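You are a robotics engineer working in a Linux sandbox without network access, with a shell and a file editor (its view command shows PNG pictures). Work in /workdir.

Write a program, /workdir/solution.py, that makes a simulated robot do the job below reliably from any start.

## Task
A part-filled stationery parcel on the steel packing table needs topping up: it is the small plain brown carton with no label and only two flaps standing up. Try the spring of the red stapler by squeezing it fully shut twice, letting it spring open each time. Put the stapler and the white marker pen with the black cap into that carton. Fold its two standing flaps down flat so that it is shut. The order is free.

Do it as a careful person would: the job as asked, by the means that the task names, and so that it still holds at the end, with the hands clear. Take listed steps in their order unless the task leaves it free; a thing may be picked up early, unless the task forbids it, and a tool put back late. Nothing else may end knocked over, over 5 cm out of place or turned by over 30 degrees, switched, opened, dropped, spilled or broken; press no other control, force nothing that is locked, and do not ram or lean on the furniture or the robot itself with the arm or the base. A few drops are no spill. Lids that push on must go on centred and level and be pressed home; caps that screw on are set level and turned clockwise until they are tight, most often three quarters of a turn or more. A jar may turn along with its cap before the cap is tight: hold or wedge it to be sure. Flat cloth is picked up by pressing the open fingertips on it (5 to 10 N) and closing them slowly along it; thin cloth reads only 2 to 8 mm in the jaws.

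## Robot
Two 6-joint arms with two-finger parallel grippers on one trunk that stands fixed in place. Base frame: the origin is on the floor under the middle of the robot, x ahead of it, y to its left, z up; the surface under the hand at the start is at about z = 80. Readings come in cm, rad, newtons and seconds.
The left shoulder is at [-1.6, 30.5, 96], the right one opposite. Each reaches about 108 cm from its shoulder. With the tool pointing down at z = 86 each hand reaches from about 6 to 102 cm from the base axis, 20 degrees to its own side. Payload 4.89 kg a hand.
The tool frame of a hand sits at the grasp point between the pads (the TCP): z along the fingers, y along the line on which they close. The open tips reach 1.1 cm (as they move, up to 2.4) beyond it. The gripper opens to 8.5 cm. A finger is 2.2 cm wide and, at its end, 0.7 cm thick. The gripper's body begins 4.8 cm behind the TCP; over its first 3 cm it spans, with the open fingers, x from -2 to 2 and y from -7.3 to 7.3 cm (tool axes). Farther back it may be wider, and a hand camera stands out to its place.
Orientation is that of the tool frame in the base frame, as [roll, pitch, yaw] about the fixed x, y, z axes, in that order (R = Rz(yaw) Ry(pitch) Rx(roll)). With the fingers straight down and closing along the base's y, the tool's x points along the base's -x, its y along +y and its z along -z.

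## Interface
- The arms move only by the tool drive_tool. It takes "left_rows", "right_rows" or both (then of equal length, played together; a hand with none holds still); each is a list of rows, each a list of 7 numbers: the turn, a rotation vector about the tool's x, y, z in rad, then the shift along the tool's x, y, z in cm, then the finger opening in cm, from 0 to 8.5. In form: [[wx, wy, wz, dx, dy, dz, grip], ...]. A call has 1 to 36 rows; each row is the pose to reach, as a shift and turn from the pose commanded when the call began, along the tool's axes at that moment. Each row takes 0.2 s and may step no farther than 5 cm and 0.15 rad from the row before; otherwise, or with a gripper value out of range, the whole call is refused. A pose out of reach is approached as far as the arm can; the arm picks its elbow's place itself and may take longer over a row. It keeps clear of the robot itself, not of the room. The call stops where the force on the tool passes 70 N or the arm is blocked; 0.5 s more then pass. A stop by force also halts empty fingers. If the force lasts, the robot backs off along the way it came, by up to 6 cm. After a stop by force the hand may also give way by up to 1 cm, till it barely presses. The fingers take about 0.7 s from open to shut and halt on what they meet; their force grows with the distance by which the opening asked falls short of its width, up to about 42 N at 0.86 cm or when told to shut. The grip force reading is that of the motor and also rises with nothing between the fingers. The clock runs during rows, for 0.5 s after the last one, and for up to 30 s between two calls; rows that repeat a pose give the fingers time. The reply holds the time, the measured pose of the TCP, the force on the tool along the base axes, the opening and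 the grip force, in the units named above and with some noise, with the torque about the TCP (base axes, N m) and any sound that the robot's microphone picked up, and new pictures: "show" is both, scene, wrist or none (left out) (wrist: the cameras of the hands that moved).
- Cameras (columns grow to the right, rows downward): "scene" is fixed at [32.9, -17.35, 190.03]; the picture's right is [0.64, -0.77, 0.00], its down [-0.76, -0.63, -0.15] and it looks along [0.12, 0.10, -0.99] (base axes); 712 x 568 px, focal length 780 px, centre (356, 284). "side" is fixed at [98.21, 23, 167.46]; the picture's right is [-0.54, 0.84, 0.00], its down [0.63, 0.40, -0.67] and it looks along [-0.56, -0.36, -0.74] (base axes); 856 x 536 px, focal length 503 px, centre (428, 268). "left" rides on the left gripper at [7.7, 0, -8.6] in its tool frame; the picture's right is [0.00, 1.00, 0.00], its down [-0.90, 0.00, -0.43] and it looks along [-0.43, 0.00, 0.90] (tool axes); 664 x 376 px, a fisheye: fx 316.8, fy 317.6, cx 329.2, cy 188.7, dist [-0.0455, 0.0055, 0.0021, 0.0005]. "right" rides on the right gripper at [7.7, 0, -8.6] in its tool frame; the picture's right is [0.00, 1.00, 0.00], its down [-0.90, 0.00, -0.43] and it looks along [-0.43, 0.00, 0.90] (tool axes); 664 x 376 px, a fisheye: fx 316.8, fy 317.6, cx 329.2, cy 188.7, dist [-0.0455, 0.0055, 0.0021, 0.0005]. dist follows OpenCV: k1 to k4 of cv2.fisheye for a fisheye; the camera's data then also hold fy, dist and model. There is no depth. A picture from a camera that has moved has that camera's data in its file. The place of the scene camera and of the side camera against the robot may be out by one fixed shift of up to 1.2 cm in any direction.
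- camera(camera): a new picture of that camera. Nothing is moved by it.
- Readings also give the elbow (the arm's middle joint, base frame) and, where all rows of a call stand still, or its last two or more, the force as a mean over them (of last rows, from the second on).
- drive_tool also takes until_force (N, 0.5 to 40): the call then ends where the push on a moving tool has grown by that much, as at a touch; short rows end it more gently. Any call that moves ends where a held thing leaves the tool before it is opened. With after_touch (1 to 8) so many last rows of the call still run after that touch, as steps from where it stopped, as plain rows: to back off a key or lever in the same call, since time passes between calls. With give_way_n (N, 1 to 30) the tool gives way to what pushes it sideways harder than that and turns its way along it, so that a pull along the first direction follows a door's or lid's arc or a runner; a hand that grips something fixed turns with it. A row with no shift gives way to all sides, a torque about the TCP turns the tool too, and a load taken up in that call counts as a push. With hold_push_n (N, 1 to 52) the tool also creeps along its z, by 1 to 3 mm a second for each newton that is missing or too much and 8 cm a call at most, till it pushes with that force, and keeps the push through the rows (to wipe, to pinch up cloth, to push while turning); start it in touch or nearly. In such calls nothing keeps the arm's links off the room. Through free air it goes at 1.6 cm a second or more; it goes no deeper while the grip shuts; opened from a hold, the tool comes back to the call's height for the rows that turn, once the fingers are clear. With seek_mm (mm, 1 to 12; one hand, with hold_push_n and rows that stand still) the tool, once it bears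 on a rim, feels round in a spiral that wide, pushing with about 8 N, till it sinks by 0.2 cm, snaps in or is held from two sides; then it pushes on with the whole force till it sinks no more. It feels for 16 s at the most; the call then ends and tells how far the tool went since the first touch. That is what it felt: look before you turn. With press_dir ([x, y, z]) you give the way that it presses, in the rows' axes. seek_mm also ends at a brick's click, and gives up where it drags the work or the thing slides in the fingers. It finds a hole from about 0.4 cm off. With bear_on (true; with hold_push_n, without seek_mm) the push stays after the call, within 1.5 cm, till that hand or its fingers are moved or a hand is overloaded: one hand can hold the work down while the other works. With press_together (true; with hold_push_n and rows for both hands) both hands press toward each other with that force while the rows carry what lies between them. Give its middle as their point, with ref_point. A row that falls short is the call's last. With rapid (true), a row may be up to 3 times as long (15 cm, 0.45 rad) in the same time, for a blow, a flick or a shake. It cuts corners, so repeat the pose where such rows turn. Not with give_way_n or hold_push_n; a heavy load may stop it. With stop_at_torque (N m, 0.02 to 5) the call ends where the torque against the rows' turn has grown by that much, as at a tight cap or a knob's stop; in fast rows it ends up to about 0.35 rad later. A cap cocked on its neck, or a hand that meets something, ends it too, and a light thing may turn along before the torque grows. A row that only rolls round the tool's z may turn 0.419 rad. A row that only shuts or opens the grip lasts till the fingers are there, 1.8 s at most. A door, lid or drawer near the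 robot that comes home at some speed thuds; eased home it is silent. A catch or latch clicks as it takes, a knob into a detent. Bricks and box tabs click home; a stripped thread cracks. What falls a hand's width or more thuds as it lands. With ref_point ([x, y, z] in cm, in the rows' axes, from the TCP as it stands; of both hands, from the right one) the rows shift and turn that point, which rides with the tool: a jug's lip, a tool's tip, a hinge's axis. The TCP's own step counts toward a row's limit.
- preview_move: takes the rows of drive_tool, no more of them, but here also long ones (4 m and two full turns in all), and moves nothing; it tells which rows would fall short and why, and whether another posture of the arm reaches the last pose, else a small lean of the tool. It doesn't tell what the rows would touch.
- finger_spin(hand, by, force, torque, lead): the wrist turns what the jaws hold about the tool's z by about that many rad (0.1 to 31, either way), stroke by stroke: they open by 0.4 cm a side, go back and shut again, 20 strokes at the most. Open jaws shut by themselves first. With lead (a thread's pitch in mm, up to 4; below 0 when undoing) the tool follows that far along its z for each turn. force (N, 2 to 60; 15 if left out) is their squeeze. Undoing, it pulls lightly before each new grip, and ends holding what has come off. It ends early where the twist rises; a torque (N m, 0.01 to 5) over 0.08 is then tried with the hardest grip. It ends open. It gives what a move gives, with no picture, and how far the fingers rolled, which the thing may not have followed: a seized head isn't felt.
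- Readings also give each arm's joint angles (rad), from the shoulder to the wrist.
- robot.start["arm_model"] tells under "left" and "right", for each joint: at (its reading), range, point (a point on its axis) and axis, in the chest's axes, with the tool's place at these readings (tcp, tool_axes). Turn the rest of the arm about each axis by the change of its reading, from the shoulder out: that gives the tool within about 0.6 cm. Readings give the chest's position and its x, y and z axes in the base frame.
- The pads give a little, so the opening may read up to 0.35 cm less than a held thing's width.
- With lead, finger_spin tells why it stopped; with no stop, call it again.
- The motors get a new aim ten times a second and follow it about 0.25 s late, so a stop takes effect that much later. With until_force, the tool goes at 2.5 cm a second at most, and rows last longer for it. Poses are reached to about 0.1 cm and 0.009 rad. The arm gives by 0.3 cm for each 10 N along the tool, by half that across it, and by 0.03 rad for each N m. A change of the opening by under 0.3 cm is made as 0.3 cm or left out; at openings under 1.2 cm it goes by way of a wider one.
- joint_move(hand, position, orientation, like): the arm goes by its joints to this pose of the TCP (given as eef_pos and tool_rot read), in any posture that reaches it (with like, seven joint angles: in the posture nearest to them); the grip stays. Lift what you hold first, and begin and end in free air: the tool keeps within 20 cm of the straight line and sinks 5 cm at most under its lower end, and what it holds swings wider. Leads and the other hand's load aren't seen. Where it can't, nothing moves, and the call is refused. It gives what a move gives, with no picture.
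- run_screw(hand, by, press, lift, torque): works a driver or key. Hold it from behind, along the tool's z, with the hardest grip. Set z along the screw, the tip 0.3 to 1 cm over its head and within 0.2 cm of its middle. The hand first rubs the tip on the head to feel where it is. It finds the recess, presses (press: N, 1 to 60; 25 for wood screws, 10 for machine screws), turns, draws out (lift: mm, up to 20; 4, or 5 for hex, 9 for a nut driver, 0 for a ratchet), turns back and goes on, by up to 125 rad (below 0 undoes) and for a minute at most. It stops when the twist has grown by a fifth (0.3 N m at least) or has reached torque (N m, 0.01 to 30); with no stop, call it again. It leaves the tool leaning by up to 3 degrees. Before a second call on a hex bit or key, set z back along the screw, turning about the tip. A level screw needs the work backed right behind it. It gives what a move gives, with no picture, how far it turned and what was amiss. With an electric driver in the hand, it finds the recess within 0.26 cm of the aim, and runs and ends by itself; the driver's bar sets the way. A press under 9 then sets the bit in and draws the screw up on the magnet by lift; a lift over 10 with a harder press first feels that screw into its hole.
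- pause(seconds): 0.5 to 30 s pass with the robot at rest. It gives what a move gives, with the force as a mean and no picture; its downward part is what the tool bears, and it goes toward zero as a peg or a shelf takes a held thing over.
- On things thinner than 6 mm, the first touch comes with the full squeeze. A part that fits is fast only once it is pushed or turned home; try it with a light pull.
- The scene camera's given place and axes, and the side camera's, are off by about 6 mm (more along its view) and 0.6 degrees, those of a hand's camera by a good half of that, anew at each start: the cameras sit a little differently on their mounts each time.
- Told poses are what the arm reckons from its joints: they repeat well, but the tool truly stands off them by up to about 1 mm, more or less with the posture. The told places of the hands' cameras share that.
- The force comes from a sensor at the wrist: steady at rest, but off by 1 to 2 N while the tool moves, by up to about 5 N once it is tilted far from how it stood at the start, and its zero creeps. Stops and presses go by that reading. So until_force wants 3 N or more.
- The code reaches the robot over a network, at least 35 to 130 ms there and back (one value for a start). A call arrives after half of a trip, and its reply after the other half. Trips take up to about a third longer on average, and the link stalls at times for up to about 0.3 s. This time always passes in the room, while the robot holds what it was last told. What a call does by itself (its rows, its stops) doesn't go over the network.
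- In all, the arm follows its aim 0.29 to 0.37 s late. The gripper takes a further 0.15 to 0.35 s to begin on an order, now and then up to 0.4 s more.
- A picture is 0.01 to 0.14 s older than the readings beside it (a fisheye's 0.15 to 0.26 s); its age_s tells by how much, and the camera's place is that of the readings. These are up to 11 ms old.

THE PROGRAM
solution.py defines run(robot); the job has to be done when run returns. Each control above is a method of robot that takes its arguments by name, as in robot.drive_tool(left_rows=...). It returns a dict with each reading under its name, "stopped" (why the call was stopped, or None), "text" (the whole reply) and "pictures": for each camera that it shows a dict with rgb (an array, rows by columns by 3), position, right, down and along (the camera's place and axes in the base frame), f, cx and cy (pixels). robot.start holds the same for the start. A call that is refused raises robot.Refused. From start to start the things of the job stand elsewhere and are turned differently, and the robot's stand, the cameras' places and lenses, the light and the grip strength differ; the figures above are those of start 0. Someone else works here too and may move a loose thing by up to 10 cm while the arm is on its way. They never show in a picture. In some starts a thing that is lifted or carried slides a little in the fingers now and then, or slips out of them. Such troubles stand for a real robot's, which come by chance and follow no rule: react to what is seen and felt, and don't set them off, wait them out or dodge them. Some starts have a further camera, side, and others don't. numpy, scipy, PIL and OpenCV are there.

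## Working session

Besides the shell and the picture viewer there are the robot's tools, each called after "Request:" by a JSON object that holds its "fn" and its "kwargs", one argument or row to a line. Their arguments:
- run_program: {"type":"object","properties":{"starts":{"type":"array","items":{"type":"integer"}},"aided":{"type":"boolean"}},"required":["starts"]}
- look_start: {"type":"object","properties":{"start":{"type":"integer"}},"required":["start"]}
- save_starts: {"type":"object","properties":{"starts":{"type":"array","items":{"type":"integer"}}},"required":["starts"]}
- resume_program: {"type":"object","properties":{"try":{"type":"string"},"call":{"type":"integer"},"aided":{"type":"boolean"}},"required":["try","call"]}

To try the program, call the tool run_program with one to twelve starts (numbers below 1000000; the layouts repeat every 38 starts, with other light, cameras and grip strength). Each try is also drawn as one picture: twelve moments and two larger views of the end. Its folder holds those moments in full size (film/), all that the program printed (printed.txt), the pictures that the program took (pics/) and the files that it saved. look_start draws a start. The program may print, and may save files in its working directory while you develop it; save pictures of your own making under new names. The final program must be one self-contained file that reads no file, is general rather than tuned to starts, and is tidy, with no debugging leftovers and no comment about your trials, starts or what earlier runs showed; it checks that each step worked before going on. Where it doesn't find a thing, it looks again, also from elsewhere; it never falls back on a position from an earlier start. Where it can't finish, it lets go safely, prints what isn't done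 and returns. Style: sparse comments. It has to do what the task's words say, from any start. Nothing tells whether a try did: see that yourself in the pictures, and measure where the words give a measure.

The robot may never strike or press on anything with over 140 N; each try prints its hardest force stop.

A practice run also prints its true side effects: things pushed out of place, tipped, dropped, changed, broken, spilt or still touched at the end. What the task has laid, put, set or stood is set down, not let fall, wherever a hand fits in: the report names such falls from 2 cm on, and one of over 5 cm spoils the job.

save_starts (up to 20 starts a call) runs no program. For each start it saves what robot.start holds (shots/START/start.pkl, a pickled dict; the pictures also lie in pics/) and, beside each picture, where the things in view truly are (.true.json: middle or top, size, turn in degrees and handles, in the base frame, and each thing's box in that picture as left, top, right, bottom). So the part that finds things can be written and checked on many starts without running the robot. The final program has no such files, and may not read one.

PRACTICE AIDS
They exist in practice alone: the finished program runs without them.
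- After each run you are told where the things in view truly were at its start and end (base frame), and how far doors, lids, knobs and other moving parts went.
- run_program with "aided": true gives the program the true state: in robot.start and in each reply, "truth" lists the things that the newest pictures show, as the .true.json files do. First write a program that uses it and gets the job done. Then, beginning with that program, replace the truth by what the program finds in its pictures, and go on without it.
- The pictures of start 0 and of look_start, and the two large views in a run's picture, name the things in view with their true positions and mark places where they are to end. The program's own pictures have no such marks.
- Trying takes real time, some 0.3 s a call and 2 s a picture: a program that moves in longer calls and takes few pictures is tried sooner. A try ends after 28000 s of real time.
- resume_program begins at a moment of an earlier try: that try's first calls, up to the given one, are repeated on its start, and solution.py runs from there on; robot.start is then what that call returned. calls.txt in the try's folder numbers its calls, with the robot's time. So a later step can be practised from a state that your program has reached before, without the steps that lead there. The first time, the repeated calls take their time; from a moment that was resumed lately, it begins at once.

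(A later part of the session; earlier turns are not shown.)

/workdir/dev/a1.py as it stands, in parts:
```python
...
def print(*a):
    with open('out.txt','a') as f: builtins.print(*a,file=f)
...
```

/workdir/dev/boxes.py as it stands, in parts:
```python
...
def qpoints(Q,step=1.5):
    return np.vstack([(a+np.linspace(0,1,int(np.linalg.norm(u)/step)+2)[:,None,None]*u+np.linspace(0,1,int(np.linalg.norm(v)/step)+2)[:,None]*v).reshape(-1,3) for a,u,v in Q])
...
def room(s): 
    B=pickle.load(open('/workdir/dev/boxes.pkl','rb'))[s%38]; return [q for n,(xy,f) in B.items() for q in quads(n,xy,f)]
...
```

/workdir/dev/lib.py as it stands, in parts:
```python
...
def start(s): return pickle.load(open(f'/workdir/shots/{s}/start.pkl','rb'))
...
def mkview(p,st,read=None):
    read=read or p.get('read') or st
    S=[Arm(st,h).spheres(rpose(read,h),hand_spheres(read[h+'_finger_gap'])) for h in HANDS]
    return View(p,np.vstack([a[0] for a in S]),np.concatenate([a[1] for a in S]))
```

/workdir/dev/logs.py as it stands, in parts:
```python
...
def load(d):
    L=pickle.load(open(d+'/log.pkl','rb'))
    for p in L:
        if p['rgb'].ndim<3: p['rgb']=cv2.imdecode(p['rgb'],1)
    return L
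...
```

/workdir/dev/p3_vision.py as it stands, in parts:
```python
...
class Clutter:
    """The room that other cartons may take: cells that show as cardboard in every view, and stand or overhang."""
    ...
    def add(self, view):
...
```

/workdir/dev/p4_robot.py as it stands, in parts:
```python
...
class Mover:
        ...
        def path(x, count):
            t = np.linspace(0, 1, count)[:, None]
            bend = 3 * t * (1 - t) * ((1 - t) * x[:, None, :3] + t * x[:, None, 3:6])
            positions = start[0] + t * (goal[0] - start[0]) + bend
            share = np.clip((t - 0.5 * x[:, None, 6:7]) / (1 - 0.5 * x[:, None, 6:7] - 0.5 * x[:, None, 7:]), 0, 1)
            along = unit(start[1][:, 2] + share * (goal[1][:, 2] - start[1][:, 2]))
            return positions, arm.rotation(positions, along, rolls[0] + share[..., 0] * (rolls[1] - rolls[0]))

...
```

```bash
cd /workdir; cat dev/p5_job.py
```

```text
# ---------------------------------------------------------------- the job

class Job(Finder):
    HOVER = 17.0
    BERTHS = (-np.pi, -1.5, -1, -1), (np.pi, 1.5, 1, 1)

    def __init__(self, robot):
        super().__init__(robot)
        self.todo = ["squeeze the stapler twice", "pack the marker", "pack the stapler", "fold the flaps shut"]
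        self.mishaps = dict.fromkeys(HANDS, 0)
        self.idle_force, self.origin = 0.0, None

    def work(self):
        for thing in (Carton, Pen, Stapler):
            self.locate(thing)
        self.pack(Pen)
        self.todo.remove("pack the marker")
        self.try_spring()
        self.todo.remove("squeeze the stapler twice")
        self.pack(Stapler)
        self.todo.remove("pack the stapler")
        self.shut_carton()
        self.todo.remove("fold the flaps shut")

    def withdraw(self):
        for hand in HANDS:
            if self.held[hand]:
                self.put_back(hand)
            self.rise(hand, 26)
        for hand in HANDS:
            self.park(hand)

    # -- choosing a hand and a grasp

    def room_outside(self, hand, thing, grasp, gap):
        """Room round the hand as it comes down on the thing, and a score for it."""
        pose = compose(self.places[thing], grasp)
        low = self.clearance(hand, raised(pose, (0, 5)), hand_spheres(gap), thing)
        high = self.clearance(hand, raised(pose, (11,)), hand_spheres(OPEN), thing)
        known, clutter = np.concatenate([low, high], -1).min(-1)
        reach = norm(self.places[thing][0] - self.arms[hand].base)
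        return known, 0.1 * np.minimum(known, 3) + 0.2 * np.minimum(clutter, 3) - 0.003 * reach - 0.25 * self.mishaps[hand]

    def berth(self, thing, x):
        """A thing's place on top of the tape roll, from rows of (yaw, along, across, lean)."""
        yaw, along, across, lean = x.T
        rotation = turn("z", yaw)
        aside = np.sign(across) * np.interp(np.abs(across), (0, 1), thing.lane)
        position = compose((vec(*self.carton.roll, Carton.ROLL_TOP), rotation), (vec(along, aside, thing.rest), rotation))[0]
        return compose(self.carton.pose, (position, rotation @ turn("x", lean * thing.lean)))

    def room_inside(self, hand, thing, grasp, x):
        """Room round the hand and the thing on their way into the carton, and a score for the berth."""
        place, heights = self.berth(thing, x), (0, 3, 6, 10, self.HOVER)
        tool = hand_spheres(np.mean(thing.widths) + thing.release)
        known = self.clearance(hand, raised(compose(place, grasp), heights), tool, thing)[0]
        points, radii = carry(raised(place, heights), thing.spheres[:, :3]), thing.spheres[:, 3]
        # Where no lane is free, the thing may rest on the one packed before it.
        beside = self.distance(points, thing) - radii
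        own = np.minimum(self.carton.distance(points) - radii, np.maximum(beside, 0.05 * beside))
        # A marker on the slant beside the middle leaves the stapler its lane.
        askew = np.maximum(np.abs(np.arcsin(np.abs(np.sin(x[:, 0]))) - 0.62) - 0.1, 0) if thing is Pen else 0
        return np.minimum(known.min(-1), own.min((1, 2))), -8 * askew - 0.6 * thing.lean * np.abs(x[:, 3])

    @staticmethod
    def worth(room):
        return np.minimum(room, 1.2) + 0.3 * np.minimum(room, 2.5)

    def plan_grasp(self, thing):
        """The hand, its pose on the thing as it lies and as it is carried, and a berth that suits them."""
        def grasps(x):
            tilt = x[..., 2] * thing.tilt
            grasp = thing.grasp(x[..., 0] * thing.grips, x[..., 1], tilt, flip)
            return compose((np.zeros(3), turn("x", tilt)), grasp), grasp

        def score(x):
            approach, grasp = grasps(x)
            outside, outside_score = self.room_outside(hand, thing, approach, thing.opening)
            inside, inside_score = self.room_inside(hand, thing, grasp, x[:, 3:])
            strain = np.abs(x[:, :3]) @ (0.08, 0.5, 1.5 * thing.tilt)
            return self.worth(np.minimum(inside, 0.8 * outside)) + outside_score + inside_score - strain

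        options = []
        for hand in HANDS:
            for flip in (0, 1):
                x, value = search(score, (-1, -0.4, -1, *self.BERTHS[0]), (1, 0.4, 1, *self.BERTHS[1]), 3000, 16)
                options.append(((hand, *grasps(x), x[3:]), value))
        return max(options, key=second)[0]

    def plan_berth(self, hand, hint):
        thing, grasp = self.held[hand]

        def score(x):
            room, value = self.room_inside(hand, thing, grasp, x)
            return self.worth(room) + value

        span = np.array([0.3, 0.6, 0.4, 0.4])
        close = np.clip([hint - span, hint + span], (-9, *self.BERTHS[0][1:]), (9, *self.BERTHS[1][1:]))
        x = max((search(score, *box) for box in (close, self.BERTHS)), key=second)[0]
        return self.berth(thing, x), self.room_inside(hand, thing, grasp, x[None])[0][0]

    def close_in(self, hand, thing, grasp, gap):
        """Hover just over the grasp, looking twice on the way; False if that failed or the thing has moved."""
        self.engage(hand)
        position, rotation = compose(self.places[thing], grasp)
        if not self.travel(hand, (position + 11 * UP, rotation)):
            self.mishaps[hand] += 1
            return False
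        if not self.still_there(hand, thing):
            return False
        position, rotation = compose(self.places[thing], grasp)
        self.grip[hand] = gap
        if not self.straight(hand, position + 4.5 * UP, rotation, step=0.5, hold=2, until_force=7):
            self.mishaps[hand] += 1
        elif self.still_there(hand, thing):
            return True
        self.rise(hand, 16)
        return False

    # -- squeezing

    def try_spring(self):
        """Press the stapler's nose down on its base twice, and feel that it is up again after each time."""
        presses = 0
        for _ in range(8):
            if self.locate(Stapler) is not Stapler:
                raise Stuck("the stapler does not stand upright")
            hand, grasp = self.plan_press()
            if not self.close_in(hand, Stapler, grasp, OPEN):
                continue
            position, rotation = compose(self.places[Stapler], grasp)
            self.fingers(hand, 0)
            stands_open = self.touch_cover(hand, position, rotation)
            if not stands_open:
                self.places[Stapler] = compose(self.places[Stapler], (np.zeros(3), turn("z", np.pi)))
            while stands_open and presses < 2 and self.press_shut(hand):
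                presses += 1
                stands_open = self.touch_cover(hand, position, rotation)
            self.rise(hand, 16)
            if stands_open and presses == 2:
                return
        raise Stuck("the stapler did not shut and spring open twice")

    def plan_press(self):
        def press(x):
            return vec(Stapler.PRESS_AT, 0, Stapler.TOUCHED + 0 * x[..., 0]), turn("z", x[..., 0]) @ FLIP

        def score(x):
            room, value = self.room_outside(hand, Stapler, press(x), OPEN)
            return np.minimum(room, 2) + value - 0.3 * np.abs(np.sin(x[:, 0]))

        options = []
        for hand in HANDS:
            x, value = search(score, [-np.pi], [np.pi], 100, 1)
            options.append(((hand, press(x)), value))
        return max(options, key=second)[0]

    def touch_cover(self, hand, position, rotation):
        """Rest the fingertips where only the raised, springy end of the cover can meet them; whether it does."""
        self.straight(hand, position + 2.5 * UP, rotation, step=0.6, hold=4)
        self.straight(hand, position + 1.5 * UP, rotation, step=0.25)
        self.idle_force = self.push(hand)
        return self.straight(hand, position, rotation, step=0.25, until_force=9) and 0.8 < self.push(hand) - self.idle_force < 8

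    def press_shut(self, hand):
        """Press on until the cover stops hard at its shut height."""
        for depth in (1.3, 0.2, 0.2, 0.2):
            self.straight(hand, self.pose(hand)[0] - depth * UP, step=0.2, until_force=25)
            if self.push(hand) - self.idle_force > 10 and self.pose(hand)[0][2] < TABLE + Stapler.SHUT:
                return True
        return False

    # -- packing

    def pack(self, thing):
        self.mishaps = dict.fromkeys(HANDS, 0)
        for _ in range(10):
            thing = self.locate(thing)
            if self.carton.holds(self.places[thing][0]):
                return
            hand, approach, grasp, hint = self.plan_grasp(thing)
            if self.close_in(hand, thing, approach, thing.opening) and self.pick_up(hand, thing, approach, grasp):
                self.stow(hand, hint)
        raise Stuck(f"the {thing.name} could not be put in")

    def holding(self, hand):
        low, high = self.held[hand][0].widths
        return low < self.gap(hand) < high

    def pick_up(self, hand, thing, approach, grasp):
        position, rotation = compose(self.places[thing], approach)
        self.origin = compose((position, rotation), invert(grasp))
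        self.straight(hand, position + 0.1 * UP, rotation, step=0.4, until_force=6)
        if self.pose(hand)[0][2] < position[2] + 0.5:
            self.fingers(hand, 0)
            self.held[hand] = thing, grasp
            if self.holding(hand) and self.straight(hand, position + 11 * UP, step=1.5, hold=1) and self.holding(hand):
                del self.places[thing]
                return True
            if self.gap(hand) > thing.widths[0]:
                self.straight(hand, position + 0.1 * UP, step=0.4, until_force=6)
            self.held[hand] = None
            self.fingers(hand, thing.opening)
        self.rise(hand, 16)
        return False

    def stow(self, hand, hint):
        """Set the held thing down in the carton, or else back where it was taken."""
        thing, grasp = self.held[hand]
        for _ in range(4):
            place, room = self.plan_berth(hand, hint)
            position, rotation = compose(place, grasp)
            arrived = room > -0.2 and self.travel(hand, (position + self.HOVER * UP, rotation))
            if arrived and self.holding(hand) and self.carton_still_there(self.view(hand)):
                if self.straight(hand, position + 2.5 * UP, rotation, step=1.0, until_force=6):
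                    self.straight(hand, position + 0.05 * UP, rotation, step=0.2, until_force=6)
                if self.holding(hand) and self.pose(hand)[0][2] < position[2] + 2.2:
                    return self.let_go_inside(hand, place)
                if self.holding(hand):
                    self.rise(hand, position[2] + self.HOVER - TABLE)
                    hint = RNG.uniform(*self.BERTHS)
            if not self.holding(hand):
                return self.lost(hand)
        self.mishaps[hand] += 2
        self.trace(thing, self.put_back(hand))

    def let_go_inside(self, hand, place):
        thing, _ = self.held[hand]
        self.held[hand] = None
        self.fingers(hand, self.gap(hand) + thing.release)
        position, rotation = self.pose(hand)
        # Leaning fingers first slide up in their own plane, so as not to brush the thing.
        way = np.array([1.2 * (UP - rotation[2, 1] * rotation[:, 1]), 2.5 * UP, self.HOVER * UP])
        self.follow(hand, position + way, np.tile(rotation, (3, 1, 1)), step=0.9)
        self.fingers(hand, OPEN)
        seen, value = packed(self.view(hand), thing, self.carton)
        if value < thing.packed:
            self.trace(thing, place)
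        else:
            self.places[thing] = place if norm(compose(invert(place), seen)[0][1:2]) < 1 else seen

    def lost(self, hand):
        thing, grasp = self.held[hand]
        place = compose(self.pose(hand), invert(grasp))
        self.held[hand] = None
        self.rise(hand, 24)
        self.trace(thing, place)

    def trace(self, thing, place):
        """Find out where a thing went that has left the hand at this place."""
        self.overview = []
        aside = np.abs(self.carton.local(place[0])[:2]).max()
        if aside < 20 and self.find_inside(thing) or self.find(thing) or self.find_inside(thing):
            return
        if not (self.carton.holds(place[0]) or thing is Pen and aside < Carton.HALF + 2):
            raise Stuck(f"the {thing.name} fell and was not found again")
        print(f"The {thing.name} left the hand at the carton and is nowhere on the table; it is taken to lie hidden inside.")
        self.places[thing] = self.carton.pose

    def put_back(self, hand):
        """Set the held thing down where it was taken, or failing that right below; returns its place."""
        thing, grasp = self.held[hand]
        position, rotation = compose(self.origin, grasp)
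        self.travel(hand, (position + 11 * UP, rotation))
        self.straight(hand, vec(*self.pose(hand)[0][:2], position[2] + 0.1), step=0.5, until_force=6)
        place = compose(self.pose(hand), invert(grasp))
        self.held[hand] = None
        self.fingers(hand, max(self.gap(hand), thing.widths[0]) + thing.release)
        self.rise(hand, 24)
        return place

    # -- folding

    def shut_carton(self):
        for _ in range(3):
            for side in (1, -1):
                self.fold(side)
            views = self.look_twice(self.carton.pose[0])[1]
            if views and min(lid_opening(view, self.carton) for view in views) < 1.6:
                return
            for view in views[:1]:
                self.carton_still_there(view)
        raise Stuck("the flaps do not lie flat")

    def fold(self, side):
        """Sweep the shut fingertips round the hinge from outside, and ease the flap down to its stop."""
        angles = np.linspace(-0.35, 1.4, 12)
        outward, upward = 10.7 - 7 * np.sin(angles) + 0.2 * np.cos(angles), 2.4 + 7 * np.cos(angles) + 0.2 * np.sin(angles)
        arc = carry(self.carton.pose, vec(side * outward, 0, Carton.HINGE + upward))
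        options = []
        for hand in HANDS:
            for yaw in (0, np.pi):
                rotations = np.tile(self.carton.pose[1] @ turn("z", yaw) @ FLIP, (len(arc), 1, 1))
                spare = self.arms[hand].links((arc, rotations))[1].min()
                effort = 0.02 * norm(arc[0] - self.arms[hand].base) + 0.1 * abs(self.arms[hand].roll((arc[0], rotations[0])))
                options.append(((hand, rotations), min(spare, 2) - effort))
        hand, rotations = max(options, key=second)[0]
        self.engage(hand)
        self.grip[hand] = 0
        if not self.travel(hand, (arc[0] + 7 * UP, rotations[0])):
            return
        if self.follow(hand, arc, rotations, step=1.0, until_force=8):
            flat = TABLE + Carton.HINGE + 2.5
            for _ in range(3):
                if self.pose(hand)[0][2] > flat + 0.15:
                    self.straight(hand, vec(*arc[-1, :2], flat - 0.5), step=0.15, until_force=3)
            self.carton.flaps[(side + 1) // 2] = np.pi / 2
        self.rise(hand, 37)


def run(robot):
    job = Job(robot)
    for step in (job.work, job.withdraw):
        try:
            step()
        except (Stuck, robot.Refused) as trouble:
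            print("Trouble:", trouble)
    print("Not done: " + ", ".join(job.todo) if job.todo else "Done.")
```

```bash
cd /workdir; cat dev/mock.py dev/boxes.py dev/v14.py dev/v15.py dev/logs.py dev/scen.sh dev/trace.py dev/mk.sh
```

```text
"""Kinematic mock with stubbed vision: exercises the control flow of solution.py. usage: mock.py start scenario..."""
import sys,os,pickle,runpy; sys.path.insert(0,'/workdir'); sys.path.insert(0,'/workdir/dev')
import numpy as np
from tab import truth
import lib
s=int(sys.argv[1]); SC=set(sys.argv[2:]); os.chdir('/workdir'); st=lib.start(s); T=truth(s)
src=open('/workdir/solution.py').read(); body,_,tr=src.partition('# DEV tracing')
G={}; exec(compile(body,'solution.py','exec'),G); globals().update({k:v for k,v in G.items() if not k.startswith('__')})
c0=lib.tcarton(T); W=dict(carton=Carton(*lib.tc(T),c0.flaps)); P={Pen:lying(lib.tpen(T),80.9),Stapler:lying(lib.tstapler(T),80)}
class Refused(Exception): pass
def once(k):
    if k in SC: SC.discard(k); print('EVENT',k); return True
class Robot:
    Refused=Refused
    def __init__(s):
        s.start=st; s.pose={h:lib.rpose(st,h) for h in HANDS}; s.gap=dict.fromkeys(HANDS,8.5); s.held=dict.fromkeys(HANDS); s.t=0; s.presses=0; s.down=False; s.calls=0; s.pics=0; s.minroom=9; s.arms={h:Arm(st,h) for h in HANDS}
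    def force(s,h):
        p=compose(invert(P[Stapler]),s.pose[h])[0]
        if s.gap[h]>0.5 or abs(p[0]-4.2)>2 or abs(p[1])>1.5: return 0,0
        f=max(0,8.3-p[2])*3.5+max(0,6.77-p[2])*27
        if (f>6)!=s.down: s.down=f>6; s.presses+=s.down
        return f,f*0.03
    def read(s,stopped=None):
        r=dict(t=s.t,stopped=stopped,text=stopped or '',pictures={}); s.calls+=1
        for h in HANDS:
            f,g=s.force(h); r[h+'_eef_pos']=(s.pose[h][0]+g*UP).round(2).tolist(); r[h+'_tool_rot']=Rotation.from_matrix(s.pose[h][1]).as_euler('xyz').tolist(); r[h+'_finger_gap']=s.gap[h]; r[h+'_contact_force']=[0,0,f]
        return r
    def pause(s,seconds): s.t+=seconds; return s.read()
    def drop(s,h):
        th=s.held[h][0]; s.held[h]=None; x=row_of(P[th]); inside=W['carton'].holds(vec(x[0],x[1],85)); P[th]=lying(x,80+th.rest+5.6*inside)
    def drive_tool(s,left_rows=None,right_rows=None,until_force=None):
        h='left' if left_rows else 'right'; rows=np.array(left_rows or right_rows); assert 1<=len(rows)<=36; base=last=s.pose[h]; s.t+=.5
        for row in rows:
            p=compose(base,(row[3:6],Rotation.from_rotvec(row[:3]).as_matrix())); s.t+=.2
            assert norm(p[0]-last[0])<=5 and angle_between(p[1],last[1])<=.15 and 0<=row[6]<=8.5,row
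            pts,rad,spare=s.arms[h].spheres(p,hand_spheres(s.gap[h]))
            if spare<-1: print('UNREACHABLE',h,p[0],spare); return s.read('blocked')
            if s.gap[h]>0.5 and W['carton'].flaps.max()<1: s.minroom=min(s.minroom,(W['carton'].distance(pts)-rad).min())
            if s.held[h] and W['carton'].holds(p[0]) and p[0][2]<last[0][2] and p[0][2]<95 and ('block' in SC or once('block1')): return s.read('force')
            s.pose[h]=last=p
            for th in P:
                d=norm(P[th][0]-p[0])
                if d<12 and once('move'+th.name): P[th]=lying(row_of(P[th])+[4,6,1],80+th.rest)
                if d<4 and once('late'+th.name): P[th]=lying(row_of(P[th])+[4,6,1],80+th.rest)
                if d<12 and once('far'+th.name): P[th]=lying(row_of(P[th])+[-3,25,1],80+th.rest)
            if s.held[h]:
                th,ins=s.held[h]; P[th]=compose(p,ins); a=norm(P[th][0][:2]-W['carton'].pose[0][:2]); z=P[th][0][2]
                if a<16 and once('carton'): W['carton']=Carton(*(row_of(W['carton'].pose)+[3,-4,.2]),W['carton'].flaps)
                if row[6]>s.gap[h]: s.drop(h); s.gap[h]=row[6]
                elif (z>83 and once('slip'+th.name)) or (z>96 and a>16 and once('fall'+th.name)) or (a<5 and z<98 and once('in'+th.name)):
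                    s.drop(h); s.gap[h]=0; return s.read('held thing left the tool')
            else:
                old,s.gap[h]=s.gap[h],row[6]
                for th in P:
                    q=compose(invert(P[th]),p)[0]; w=np.mean(th.widths)
                    if old>w>row[6] and abs(q[0])<6 and abs(q[1])<1.5 and q[2]<6: s.held[h]=(th,compose(invert(p),P[th])); s.gap[h]=w
                q=W['carton'].local(p[0])
                if s.gap[h]==0 and q[2]<22.5 and 1<abs(q[0])<7 and abs(q[1])<7 and not once('flap'): W['carton'].flaps[int(q[0]>0)]=np.pi/2
        return s.read()
    def camera(s,camera):
        p=dict(st['pictures'][camera]); s.pics+=1
        if camera in HANDS:
            p['rgb']=np.full((376,664,3),128,np.uint8); q,R=s.pose[camera]; p['position']=q+R@[7.7,0,-8.6]
            for k,v in(('right',(0,1,0)),('down',(-.9,0,-.43)),('along',(-.43,0,.9))): p[k]=R@v
        r=s.read(); r['pictures']={camera:p}; return r
def true(th): return row_of(W['carton'].pose if th is Carton else P[th])
def vis(v,th):
    if th.__name__=='Fallen': return False
    x=true(th); return np.isfinite(v.look(v.light,vec(x[0],x[1],82))) and not (v.fisheye is None and 'blind' in SC) and 'gone'+th.name not in SC and (th is Carton or not W['carton'].holds(P[th][0]))
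N=lambda k:RNG.normal(size=3)*[k,k,.01]
G['spot']=lambda v,th:[true(th)+N(.3 if v.fisheye is not None else 1)+[0,0,np.pi*(th is Stapler and 'wrongway' in SC)]] if vis(v,th) else []
def refit_(v,th,g):
    x=true(th)+N(.1); x[2]=g[2]+lib.wrap(x[2]-g[2],np.pi); fl=abs(lib.wrap(x[2]-true(th)[2]))>1
    return (x,0.9+0.02*(fl==('wrongway' in SC and th is Stapler))) if vis(v,th) and norm(x[:2]-g[:2])<2.5 and abs(x[2]-g[2])<.3 else (g,.1)
G['refit']=refit_
G['fit_carton']=lambda v,g,*a:(true(Carton)+N(.1),.9,.5)
G['fit_roll']=lambda v,g:(true(Carton)[:2]+N(.1)[:2],.7)
G['fit_flaps']=lambda *a:list(W['carton'].flaps)
G['packed']=lambda v,th,c:(P[th],.6) if W['carton'].holds(P[th][0]) and 'hidden' not in SC else (None,0)
G['lid_opening']=lambda v,c:0.2 if W['carton'].flaps.min()>1.5 else 8
if tr: exec(compile(tr,'trace.py','exec'),G)
os.makedirs('/tmp/mock%d'%os.getpid(),exist_ok=True); os.chdir('/tmp/mock%d'%os.getpid()); r=Robot(); G['run'](r)
print(s,sys.argv[2:],'presses',r.presses,'in',[bool(W['carton'].holds(P[t][0])) for t in P],'flaps',W['carton'].flaps.round(1),'t %.0f calls %d pics %d room %.1f'%(r.t,r.calls,r.pics,r.minroom),'held' if any(r.held.values()) else '',os.getcwd())
"""True geometry of the other cartons, per layout."""
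import sys,pickle; sys.path.insert(0,'/workdir/dev'); sys.path.insert(0,'/workdir')
import numpy as np, cv2
from scipy.spatial.transform import Rotation
SPEC={'rice cracker case':(-95,(27.6,41,28),13.7,dict(front=97.2,back=98,left=-43.9,right=26.9)),
 'custard puff case':(-97,(30,42.8,30.8),14.9,dict(front=99,back=99.9,left=9.9,right=-8)),
 'long parcel carton':(-85,(18,20.8,20.2),9.7,dict(front=-10,back=-7,left=1.4,right=0)),
 'half packed parcel carton':(-3,(18,19.6,20.2),9.7,dict(front=-2.2,back=0,left=-6.2,right=-1.1))}
OUT=dict(front=(0,-1),back=(0,1),left=(-1,0),right=(1,0))
def Rz(d): return Rotation.from_euler('z',d,degrees=True).as_matrix()
def quads(name,xy,flaps=None,spec=None):
    """(origin, edge u, edge v) of every panel"""
    yaw,size,L,F=spec or SPEC[name]; F={**F,**(flaps or {})}; R=Rz(yaw); c=np.r_[xy,80.]; Q=[]; up=np.array([0,0,1.])
    for k,o in OUT.items():
        o=np.r_[o,0.]; t=np.array([-o[1],o[0],0]); d=abs(o[:2]@size[:2])/2; w=abs(t[:2]@size[:2]); o,t=R@o,R@t
        a=c+o*d-t*w/2; Q.append((a,t*w,up*size[2])); g=np.radians(F[k])
        Q.append((a+up*size[2],t*w,L*(up*np.cos(g)-o*np.sin(g))))
    Q.append((c-R@np.r_[size[:2],-1]/2,R[:,0]*size[0],R[:,1]*size[1]))
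    return Q
def qdist(Q,P):
    Q=np.array(Q); d=P[...,None,:]-Q[:,0]
    for i in (1,2):
        e=Q[:,i]; d=d-np.clip((d*e).sum(-1)/(e*e).sum(-1),0,1)[...,None]*e
    return np.sqrt((d*d).sum(-1)).min(-1)-0.15
def qpoints(Q,step=1.5):
    return np.vstack([(a+np.linspace(0,1,int(np.linalg.norm(u)/step)+2)[:,None,None]*u+np.linspace(0,1,int(np.linalg.norm(v)/step)+2)[:,None]*v).reshape(-1,3) for a,u,v in Q])
def render(view,Q,shape):
    m=np.zeros(shape,np.uint8); n=5; g=np.linspace(0,1,n+1)
    for a,u,v in Q:
        P=a+g[:,None,None]*u+g[:,None]*v; px=view.project(P); ok=(np.abs(px).max(-1)<1500)&((P-view.position)@view.axes[2]>0.5)
        if view.fisheye is not None:
            l=(P-view.position)@view.axes.T; r=np.hypot(l[...,0],l[...,1]); an=np.arctan2(r,l[...,2]); px=view.centre+view.focal*l[...,:2]*(an*(1-0.0455*an**2+0.0055*an**4)/r)[...,None]; ok=an<1.7
        for i in range(n):
            for j in range(n):
                ix=([i,i+1,i+1,i],[j,j,j+1,j+1])
                if ok[ix].all(): cv2.fillPoly(m,[np.round(px[ix]).astype(np.int32)],1)
    return m
def room(s): 
    B=pickle.load(open('/workdir/dev/boxes.pkl','rb'))[s%38]; return [q for n,(xy,f) in B.items() for q in quads(n,xy,f)]
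if __name__=='__main__':
    import lib
    ALL=pickle.load(open('/workdir/dev/all.pkl','rb')); out={}
    GRID={'rice cracker case':(96.3,-1.7),'custard puff case':(94,-70.4),'half packed parcel carton':(90.5,66.8)}
    for s,T in ALL.items():
        B={}; st=lib.start(s); T0=lib.truth(s); V=[lib.mkview(p,st) for p in st['pictures'].values()]; note=''
        for n,(yaw,size,L,F) in SPEC.items():
            fl={k:T0[f'{n} {k} flap']['now'] for k in OUT if f'{n} {k} flap' in T0}
            est=[np.array(U[f'{n} {k} flap']['pivot'][:2])-(Rz(yaw)@np.r_[np.array(OUT[k])*(np.array(size[:2])/2-.2),0])[:2] for U in (T0,T) for k in OUT if f'{n} {k} flap' in U]
            if est: B[n]=(est[0],fl); note+=' %s*%s'%(n[0],est[0].round(0))
            else:
                c=GRID.get(n) or lib.tc(T)[:2]+[-1.8,-47.2]; C=[np.add(c,(i,j)) for i in(-5,0,5) for j in(-5,0,5)]; sc=[]
                for xy in C:
                    sc.append(sum(np.nansum(render(v,quads(n,xy),v.light.shape)*np.where(v.hidden,0,np.where(v.brown>0.3,1,-1.))) for v in V))
                i=int(np.argmax(np.array(sc)-1e-3*np.array([np.linalg.norm(np.subtract(x,(50,0))) for x in C]))); B[n]=(C[i],{}); note+=' %s?%s%s'%(n[0],C[i].round(0),'' if np.ptp(sc)>500 else '!')
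        out[s]=B
        Q=quads('rice cracker case',*B['rice cracker case']); Qa=[q for n,(xy,f) in B.items() for q in quads(n,xy,f)]
        col=lambda x:min(qdist(Qa,np.r_[x[:2],z]) for z in range(82,125,2))
        print(s,note,'| pen %.0f stapler %.0f'%(col(lib.tpen(T0)),col(lib.tstapler(T0))))
    pickle.dump(out,open('/workdir/dev/boxes.pkl','wb'))
import sys,glob,time; sys.path.insert(0,'/workdir/dev')
from lib import *
import boxes
SIDE='side' in sys.argv; ims=[]
for r in [a for a in sys.argv[1:] if a!='side']:
    s=int(r.split('start')[1]); st=start(s%38); A=load(r); T=truth(s%38); C=Clutter(); Q=boxes.room(s); c=tcarton(T); t0=time.time()
    for k,p in st['pictures'].items():
        if k!='side' or SIDE: C.add(mkview(p,st))
    n=0
    for p in A:
        if p['cam'] in HANDS and p['read'][p['cam']+'_eef_pos'][2]<105: break
        if p['cam']!='side' or SIDE: C.add(mkview(p,st)); n+=1
    C.update(c); P=boxes.qpoints(Q); P=P[(P[:,0]<85)&(P[:,2]>92)&(P[:,1]>-50)&(P[:,1]<60)]; d=C.distance(P); o=f'{r[5:]:12s} n{n} miss>1: {np.mean(d>1):.2f} max {d.max():.1f} at {P[d.argmax()].round(0)} '
    for x in (tpen(T),tstapler(T)):
        col=vec(x[0],x[1],np.arange(84,122,2.)); td=boxes.qdist(Q,col); o+='| true %.0f est %.0f '%(td.min(),C.distance(col).min())
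    print(o,'%.2fs'%((time.time()-t0)/(n+3)))
    solid=C.field<0; h=(solid*C.grid[...,2]).max(-1); im=cv2.applyColorMap(np.uint8(np.clip((h-80)/44,0,1)*255),cv2.COLORMAP_JET); im[h==0]=255; im=cv2.resize(im,None,fx=4,fy=4,interpolation=0)
    for q in boxes.qpoints(Q,1)[::3]:
        if q[2]>99: im[int(np.clip((q[0]-23)*2,0,im.shape[0]-1)),int(np.clip((q[1]+101)*2,0,im.shape[1]-1))]=0
    for x in (tpen(T),tstapler(T),tc(T)): cv2.circle(im,(int((x[1]+101)*2),int((x[0]-23)*2)),4,(255,0,255),-1)
    ims.append(im)
mont(ims,'v/a.png',3,400,[str(i) for i in range(len(ims))])
import sys; sys.path.insert(0,'/workdir/dev')
from lib import *
import boxes
ims=[];lab=[]
for a in sys.argv[1:]:
    r,tags=a.split(':'); r='runs/'+r; s=int(r.split('start')[1]); st=start(s%38); A=load(r); Q=boxes.room(s)
    for t in tags.split(','):
        p=A[int(t)] if t.isdigit() else st['pictures'][t]; v=mkview(p,st); im=p['rgb'][...,::-1].copy()
        card=((v.brown>0.27)&(v.red<0.1)); m=boxes.render(v,Q,card.shape)>0
        im[m&~card&~v.hidden]=im[m&~card&~v.hidden]//2+np.uint8([127,0,0]); im[~m&card]=im[~m&card]//2+np.uint8([0,110,0]); im[v.hidden]//=3
        ims.append(im); lab.append(r[5:]+' '+t)
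mont(ims,'v/a.png',3,440,lab)
import pickle,cv2,glob,sys
sys.path.insert(0,'/workdir')
from mont import mont
def load(d):
    L=pickle.load(open(d+'/log.pkl','rb'))
    for p in L:
        if p['rgb'].ndim<3: p['rgb']=cv2.imdecode(p['rgb'],1)
    return L
if __name__=='__main__':
    L=load(sys.argv[1]); tags=sys.argv[2:]
    L=[p for p in L if (p['tag'] in tags if tags else p['cam'] in('left','right'))]
    mont([p['rgb'][...,::-1].copy() for p in L],'v/a.png',4,480,[f"{i} {p['tag']} {p['cam']}" for i,p in enumerate(L)])
cd /workdir
printf '%s\n' "0 movemarker movestapler" "26 latemarker latestapler" "36 farmarker farstapler" "1 slipmarker slipstapler" "3 fallmarker fallstapler" "7 inmarker instapler" "8 carton" "9 block1" "10 block" "11 blind" "12 wrongway" "14 hidden" "15 flap" "16 gonemarker" "17 gonecarton" | xargs -P2 -L1 sh -c 'python3 dev/mock.py "$@" 2>&1 | grep -v EVENT | tail -4 | tr "\n" " " | cut -c1-330; echo' _


# DEV tracing
import builtins, time, pickle, functools
np.set_printoptions(precision=2, suppress=True, linewidth=200)
_depth = [0]; _job = [None]; _log = []
def log(*a):
    with open('out.txt', 'a') as f: builtins.print(' ' * _depth[0] + ' '.join(str(x) for x in a), file=f)
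def short(v):
    if isinstance(v, type): return v.name
    if isinstance(v, (bool, np.bool_, str, type(None), int)): return str(v)
    if isinstance(v, (float, np.floating)): return '%.2f' % v
    if isinstance(v, np.ndarray): return str(v) if v.ndim == 1 else ('' if v.ndim else '%.2f' % v)
    if isinstance(v, (tuple, list)): return '(' + ' '.join(filter(None, map(short, v[:5]))) + ')'
    return ''
def traced(name, f, method, enter):
    @functools.wraps(f)
    def g(*a, **k):
        args = ' '.join(filter(None, map(short, a[1:] if method else a)))
        if enter: log('>', name, args, 't=%.0f' % _job[0].now['t'])
        _depth[0] += enter
        try: r = f(*a, **k)
        finally: _depth[0] -= enter
        if enter: log('<', name, short(r))
        elif name not in ('straight', 'travel', 'follow') or not r: log(name, args, '=', short(r))
        return r
    return g
for n in 'find confirm find_inside pack try_spring close_in pick_up stow let_go_inside lost trace put_back shut_carton fold withdraw'.split():
    if hasattr(Job, n): setattr(Job, n, traced(n, getattr(Job, n), True, True))
for n in 'merge still_there carton_still_there plan_grasp plan_berth plan_press touch_cover press_shut push travel straight'.split():
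    setattr(Job, n, traced(n, getattr(Job, n), True, False))
for n in 'refit fit_flaps lid_opening packed fit_carton'.split(): globals()[n] = traced(n, globals()[n], False, False)
class Rec:
    def __init__(s, robot): s.r = robot; s.start = robot.start; s.Refused = robot.Refused; s.T = {}; s.last = robot.start; s.see(robot.start)
    def see(s, r):
        for t in (r.get('truth') or []):
            o = s.T.get(t['name'])
            if o and 'centre' in o and 'centre' in t and t['name'] in ('stapler', 'marker pen', 'plain parcel carton', 'brown tape roll') and np.linalg.norm(np.subtract(o['centre'], t['centre'])) > 0.35:
                log('# truth', t['name'], o['centre'], o['yaw'], '->', t['centre'], t['yaw'], t['tilt'])
            s.T[t['name']] = t
    def pause(s, **k): s.last = s.r.pause(**k); return s.last
    def drive_tool(s, **k):
        r = s.last = s.r.drive_tool(**k); h = 'left' if 'left_rows' in k else 'right'
        ex = [l for l in r['text'].splitlines() if not l.startswith(('t:', 'left_', 'right_', 'chest', 'left joints', 'right joints'))]
        if ex or r['stopped']: log('! t=%.0f' % r['t'], h, r[h + '_eef_pos'], r[h + '_contact_force'], r[h + '_finger_gap'], [e[:90] for e in ex])
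        return r
    def camera(s, camera):
        r = s.r.camera(camera=camera); s.see(r)
        p = dict(r['pictures'][camera]); p['rgb'] = cv2.imencode('.png', p['rgb'])[1]; p['truth'] = dict(s.T); p['cam'] = camera; p['tag'] = str(len(_log))
        p['read'] = {k: v for k, v in s.last.items() if k not in ('pictures', 'truth', 'text', 'arm_model')}
        log('pic', len(_log), camera, p['read'].get(camera + '_eef_pos', '')); _log.append(p); return r
_init = Job.__init__
def _init2(s, robot): _job[0] = s; _init(s, robot)
Job.__init__ = _init2
_run = run
def run(robot):
    try: _run(Rec(robot))
    finally:
        j = _job[0]
        if j.carton: log('END carton', row_of(j.carton.pose), j.carton.roll, {k: v for k, v in j.errors.items() if v.any()}, 'cpu %.0f' % time.process_time())
        pickle.dump(_log, open('log.pkl', 'wb'))
cd /workdir/dev; cat p1_geom.py p2_things.py p3_vision.py p4_robot.py p5_job.py $1 > ../solution.py; python3 -c "import ast;ast.parse(open('/workdir/solution.py').read())"; wc -l ../solution.py
```

```bash
cd /workdir; ls runs; cut -c1-170 runs/013_start1/out.txt | grep -v "^ *pic\|^ *< \|refit" | tail -70
```

```text
003_start0
004_start0
005_start0
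006_start1
006_start11
006_start13
006_start16
006_start19
006_start23
006_start26
006_start30
006_start36
006_start37
006_start4
006_start7
007_start26
008_start13
008_start26
008_start36
009_start13
009_start26
009_start36
010_start1
010_start16
010_start19
010_start22
010_start36
010_start7
011_start1
011_start16
011_start22
012_start1
012_start23
012_start37
012_start4
013_start1
013_start11
013_start30
013_start37
 plan_grasp marker = (left ([-1.37  0.02  1.85]) ([-1.37  0.    1.85]) [ 0.65 -0.75  0.54  0.5 ])
 > close_in left marker ([-1.37  0.02  1.85]) 4.40 t=132
  still_there left marker = True
  still_there left marker = False
 > find marker t=159
  > confirm marker [43.93 -5.25  1.14] t=167
   merge right () ([45.54 -3.54  1.18] [45.56 -3.64  1.15]) = [45.55 -3.59  1.17]
 plan_grasp marker = (left ([-1.23 -0.    1.82]) ([-1.23  0.    1.82]) [ 0.62 -0.72  0.7   0.5 ])
 > close_in left marker ([-1.23 -0.    1.82]) 4.40 t=181
  still_there left marker = True
  still_there left marker = True
 > pick_up left marker ([-1.23 -0.    1.82]) ([-1.23  0.    1.82]) t=210
 > stow left [ 0.62 -0.72  0.7   0.5 ] t=218
  plan_berth left [ 0.62 -0.72  0.7   0.5 ] = (([ 48.23 -19.36  86.5 ]) 1.24)
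  ! t=222 left [49.65, -15.45, 107.98] [0.1, 0.4, -0.6] 2.16 ['heard: thud, thud']
  DROP at [49.65, -15.45, 107.98] 9 17
  travel left ([ 47.55 -20.45 105.28]) = False
  > lost left t=224
   > trace marker ([ 50.28 -14.31 106.18]) t=224
    > find_inside marker t=224
     # truth marker pen [45.5, -3.7, 80.8] 66.0 -> [42.2, -2.8, 80.8] -23.0 36
     packed marker = (([ 46.59 -22.88  86.5 ]) 0.42)
     packed marker = (([ 46.62 -19.4   86.5 ]) 0.22)
    > find marker t=248
     > confirm marker [40.51 -4.24 -0.4 ] t=252
      merge right () ([42.23 -2.67 -0.41] [42.19 -2.7  -0.43]) = [42.21 -2.68 -0.42]
 plan_grasp marker = (left ([-1.23  0.19  2.05]) ([-1.23  0.    2.06]) [ 0.7   0.83 -0.21 -0.51])
 > close_in left marker ([-1.23  0.19  2.05]) 4.40 t=269
  still_there left marker = True
  still_there left marker = True
 > pick_up left marker ([-1.23  0.19  2.05]) ([-1.23  0.    2.06]) t=290
 > stow left [ 0.7   0.83 -0.21 -0.51] t=299
  plan_berth left [ 0.7   0.83 -0.21 -0.51] = (([ 53.07 -22.14  86.5 ]) 1.45)
  ! t=304 left [48.74, -10.73, 108.29] [0.0, 1.7, 1.3] 2.16 ['heard: thud']
  DROP at [48.74, -10.73, 108.29] 13 24
  travel left ([ 51.91 -22.73 105.52]) = False
  > lost left t=306
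   > trace marker ([ 49.75 -10.03 106.24]) t=306
    > find_inside marker t=306
     # truth marker pen [42.2, -2.8, 80.8] -23.0 -> [49.7, -7.6, 80.8] 31.0 54
     packed marker = (([ 46.45 -22.83  86.5 ]) 0.44)
     packed marker = (([ 51.25 -16.24  86.5 ]) 0.21)
    > find marker t=325
     > confirm marker [48.   -9.19  0.55] t=330
      merge right () ([49.57 -7.48  0.54] [49.57 -7.49  0.51]) = [49.57 -7.48  0.53]
 plan_grasp marker = (left ([-0.4  -0.    1.79]) ([-0.4   0.    1.79]) [-2.51 -0.65  0.11 -0.01])
 > close_in left marker ([-0.4  -0.    1.79]) 4.40 t=349
  travel left ([49.23 -7.69 93.69]) = False
 plan_grasp marker = (right ([ 3.23 -0.03  1.85]) ([3.23 0.   1.85]) [ 0.66 -1.41 -0.25 -0.01])
 > close_in right marker ([ 3.23 -0.03  1.85]) 4.40 t=361
  travel right ([52.38 -5.89 93.75]) = False
 plan_grasp marker = (left ([0.28 0.   1.71]) ([0.28 0.   1.71]) [-0.68 -0.35  0.92  0.  ])
 > close_in left marker ([0.28 0.   1.71]) 4.40 t=361
  travel left ([49.81 -7.34 93.61]) = False
 plan_grasp marker = (right ([ 3.15 -0.03  1.85]) ([3.15 0.   1.85]) [-0.65 -1.49  0.6   0.01])
 > close_in right marker ([ 3.15 -0.03  1.85]) 4.40 t=361
  travel right ([52.3  -5.92 93.75]) = False
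 plan_grasp marker = (right ([3.19 0.49 2.18]) ([3.19 0.   2.23]) [-0.71 -1.48  0.64  0.16])
 > close_in right marker ([3.19 0.49 2.18]) 4.40 t=361
  still_there right marker = True
  still_there right marker = True
 > pick_up right marker ([3.19 0.49 2.18]) ([3.19 0.   2.23]) t=402
  ! t=410 right [51.95, -5.3, 93.69] [-1.0, -0.7, -0.5] 0.0 ['stopped in row 9 (right hand): the held thing left the tool; the commanded pose is now the']
  straight right [51.98 -5.36 94.08] = False
 plan_grasp marker = (left ([3.43 0.49 2.18]) ([3.43 0.   2.24]) [-2.43 -0.81 -0.97 -0.65])
 > close_in left marker ([3.43 0.49 2.18]) 4.40 t=414
  # truth marker pen [49.7, -7.6, 80.8] 31.0 -> [51.5, -4.8, 81.0] 46.0 36
  still_there left marker = False
> withdraw  t=433
END carton [ 50.62 -21.05   0.08] [0.04 0.02] {'left': array([0.23, 0.63, 0.3 ]), 'right': array([ 0.14, -0.06, -0.03])} cpu 101
```

```bash
cd /workdir; cat dev/lib.py | head -60; sh dev/mk.sh trace.py; cat > dev/v16.py <<'E'
import sys; sys.path.insert(0,'/workdir/dev')
from lib import *
import boxes
for r in sys.argv[1:]:
    s=int(r.split('start')[1]); st=start(s%38); A=load(r); Q=boxes.room(s); P=boxes.qpoints(Q); P=P[(P[:,0]<85)&(P[:,2]>92)&(P[:,1]>-50)&(P[:,1]<60)]
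    pics=[(k,p) for k,p in st['pictures'].items() if k!='side']+[(str(i)+p['cam'],p) for i,p in enumerate(A[:14]) if p['cam']!='side' and p['position'][2]>105]
    for k,p in pics:
        C=Clutter(); C.add(mkview(p,st)); ix=tuple(np.round((P-C.CORNER)/2).astype(int).T); f=C.free[ix]
        print(r[5:],k,np.round(p['position']),'card %.2f free %.2f'%(C.card[ix].mean(),f.mean()),P[f].mean(0).round() if f.any() else '')
E
python3 dev/v16.py runs/013_start30 runs/010_start36
```

```text
import sys,pickle
sys.path.insert(0,'/workdir'); sys.path.insert(0,'/workdir/dev')
import os
for _f in ('p1_geom','p2_things','p3_vision','p4_robot','p5_job'):
    if os.path.exists(f'/workdir/dev/{_f}.py'): exec(compile(open(f'/workdir/dev/{_f}.py').read(),f'/workdir/dev/{_f}.py','exec'))
np.set_printoptions(precision=2, suppress=True, linewidth=160)
from logs import load
from mont import mont
from tab import truth
def start(s): return pickle.load(open(f'/workdir/shots/{s}/start.pkl','rb'))
def tcarton(T):
    f,b=T['plain parcel carton front flap'],T['plain parcel carton back flap']
    c=(np.array(f['pivot'])+b['pivot'])/2; d=np.array(b['pivot'])-f['pivot']
    return Carton(c[0],c[1],np.arctan2(d[1],d[0]),np.radians([f['now'],b['now']]))
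def rpose(r,hand): return np.array(r[hand+'_eef_pos']),Rotation.from_euler('xyz',r[hand+'_tool_rot']).as_matrix()
def tstapler(T):
    t=T['stapler']; a=T['stapler arm']; y=unit(a['axis']); return np.r_[t['centre'][:2],np.arctan2(y[1],y[0])-np.pi/2]
def tpen(T):
    t=T['marker pen']; return np.r_[t['centre'][:2],np.radians(t['yaw'])]
def tc(T):
    c=tcarton(T); return np.r_[c.pose[0][:2],c.yaw]
def wrap(a,p=2*np.pi): return (a+p/2)%p-p/2
RUNS=[f'runs/006_start{s}' for s in (1,4,7,11,13,16,19,23,26,30,36,37)]+['runs/005_start0']
STARTS=[i for i in range(39) if i!=6]
def mkview(p,st,read=None):
    read=read or p.get('read') or st
    S=[Arm(st,h).spheres(rpose(read,h),hand_spheres(read[h+'_finger_gap'])) for h in HANDS]
    return View(p,np.vstack([a[0] for a in S]),np.concatenate([a[1] for a in S]))
1300 ../solution.py
013_start30 scene [ 49.  10. 194.] card 0.81 free 0.00 [ 74.  23. 118.]
013_start30 right [ 25. -21. 140.] card 0.29 free 0.00 
013_start30 left [ 38.  14. 130.] card 0.20 free 0.00 
013_start30 0scene [ 49.  10. 194.] card 0.81 free 0.00 [ 74.  23. 118.]
013_start30 2right [ 54. -27. 136.] card 0.34 free 0.25 [ 79.   2. 107.]
013_start30 3right [ 50. -10. 136.] card 0.30 free 0.15 [ 79.  -9. 109.]
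013_start30 4left [ 63.  34. 125.] card 0.32 free 0.00 
013_start30 5left [ 80.  16. 125.] card 0.13 free 0.19 [ 74.  11. 103.]
013_start30 6left [ 71.  12. 125.] card 0.25 free 0.02 [ 78.  17. 108.]
013_start30 7left [ 72.  37. 125.] card 0.24 free 0.00 
013_start30 8left [ 49.  41. 125.] card 0.06 free 0.00 
013_start30 9left [ 49.  15. 125.] card 0.09 free 0.00 
013_start30 12scene [ 49.  10. 194.] card 0.72 free 0.07 [ 73. -11. 106.]
010_start36 scene [ 32. -16. 191.] card 0.53 free 0.00 
010_start36 right [ 36. -52. 136.] card 0.32 free 0.00 
010_start36 left [ 31.  -1. 132.] card 0.30 free 0.00 
010_start36 0scene [ 32. -16. 191.] card 0.53 free 0.00 
010_start36 2right [ 53. -30. 136.] card 0.00 free 0.00 
010_start36 3right [ 50. -47. 137.] card 0.28 free 0.00 
010_start36 4right [ 60. -22. 124.] card 0.58 free 0.00 
010_start36 5right [ 51.   2. 124.] card 0.36 free 0.00 
010_start36 6right [ 42.   0. 124.] card 0.34 free 0.00 
010_start36 7right [ 51. -23. 124.] card 0.41 free 0.00 
010_start36 10left [ 46. -41. 115.] card 0.00 free 0.00 
010_start36 11left [ 46. -41. 116.] card 0.00 free 0.00 
010_start36 12left [ 46. -14. 108.] card 0.01 free 0.00 
```

```bash
cd /workdir; python3 dev/v15.py 013_start30:scene,2,3,4,5,12
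```

```text
(no output)
```

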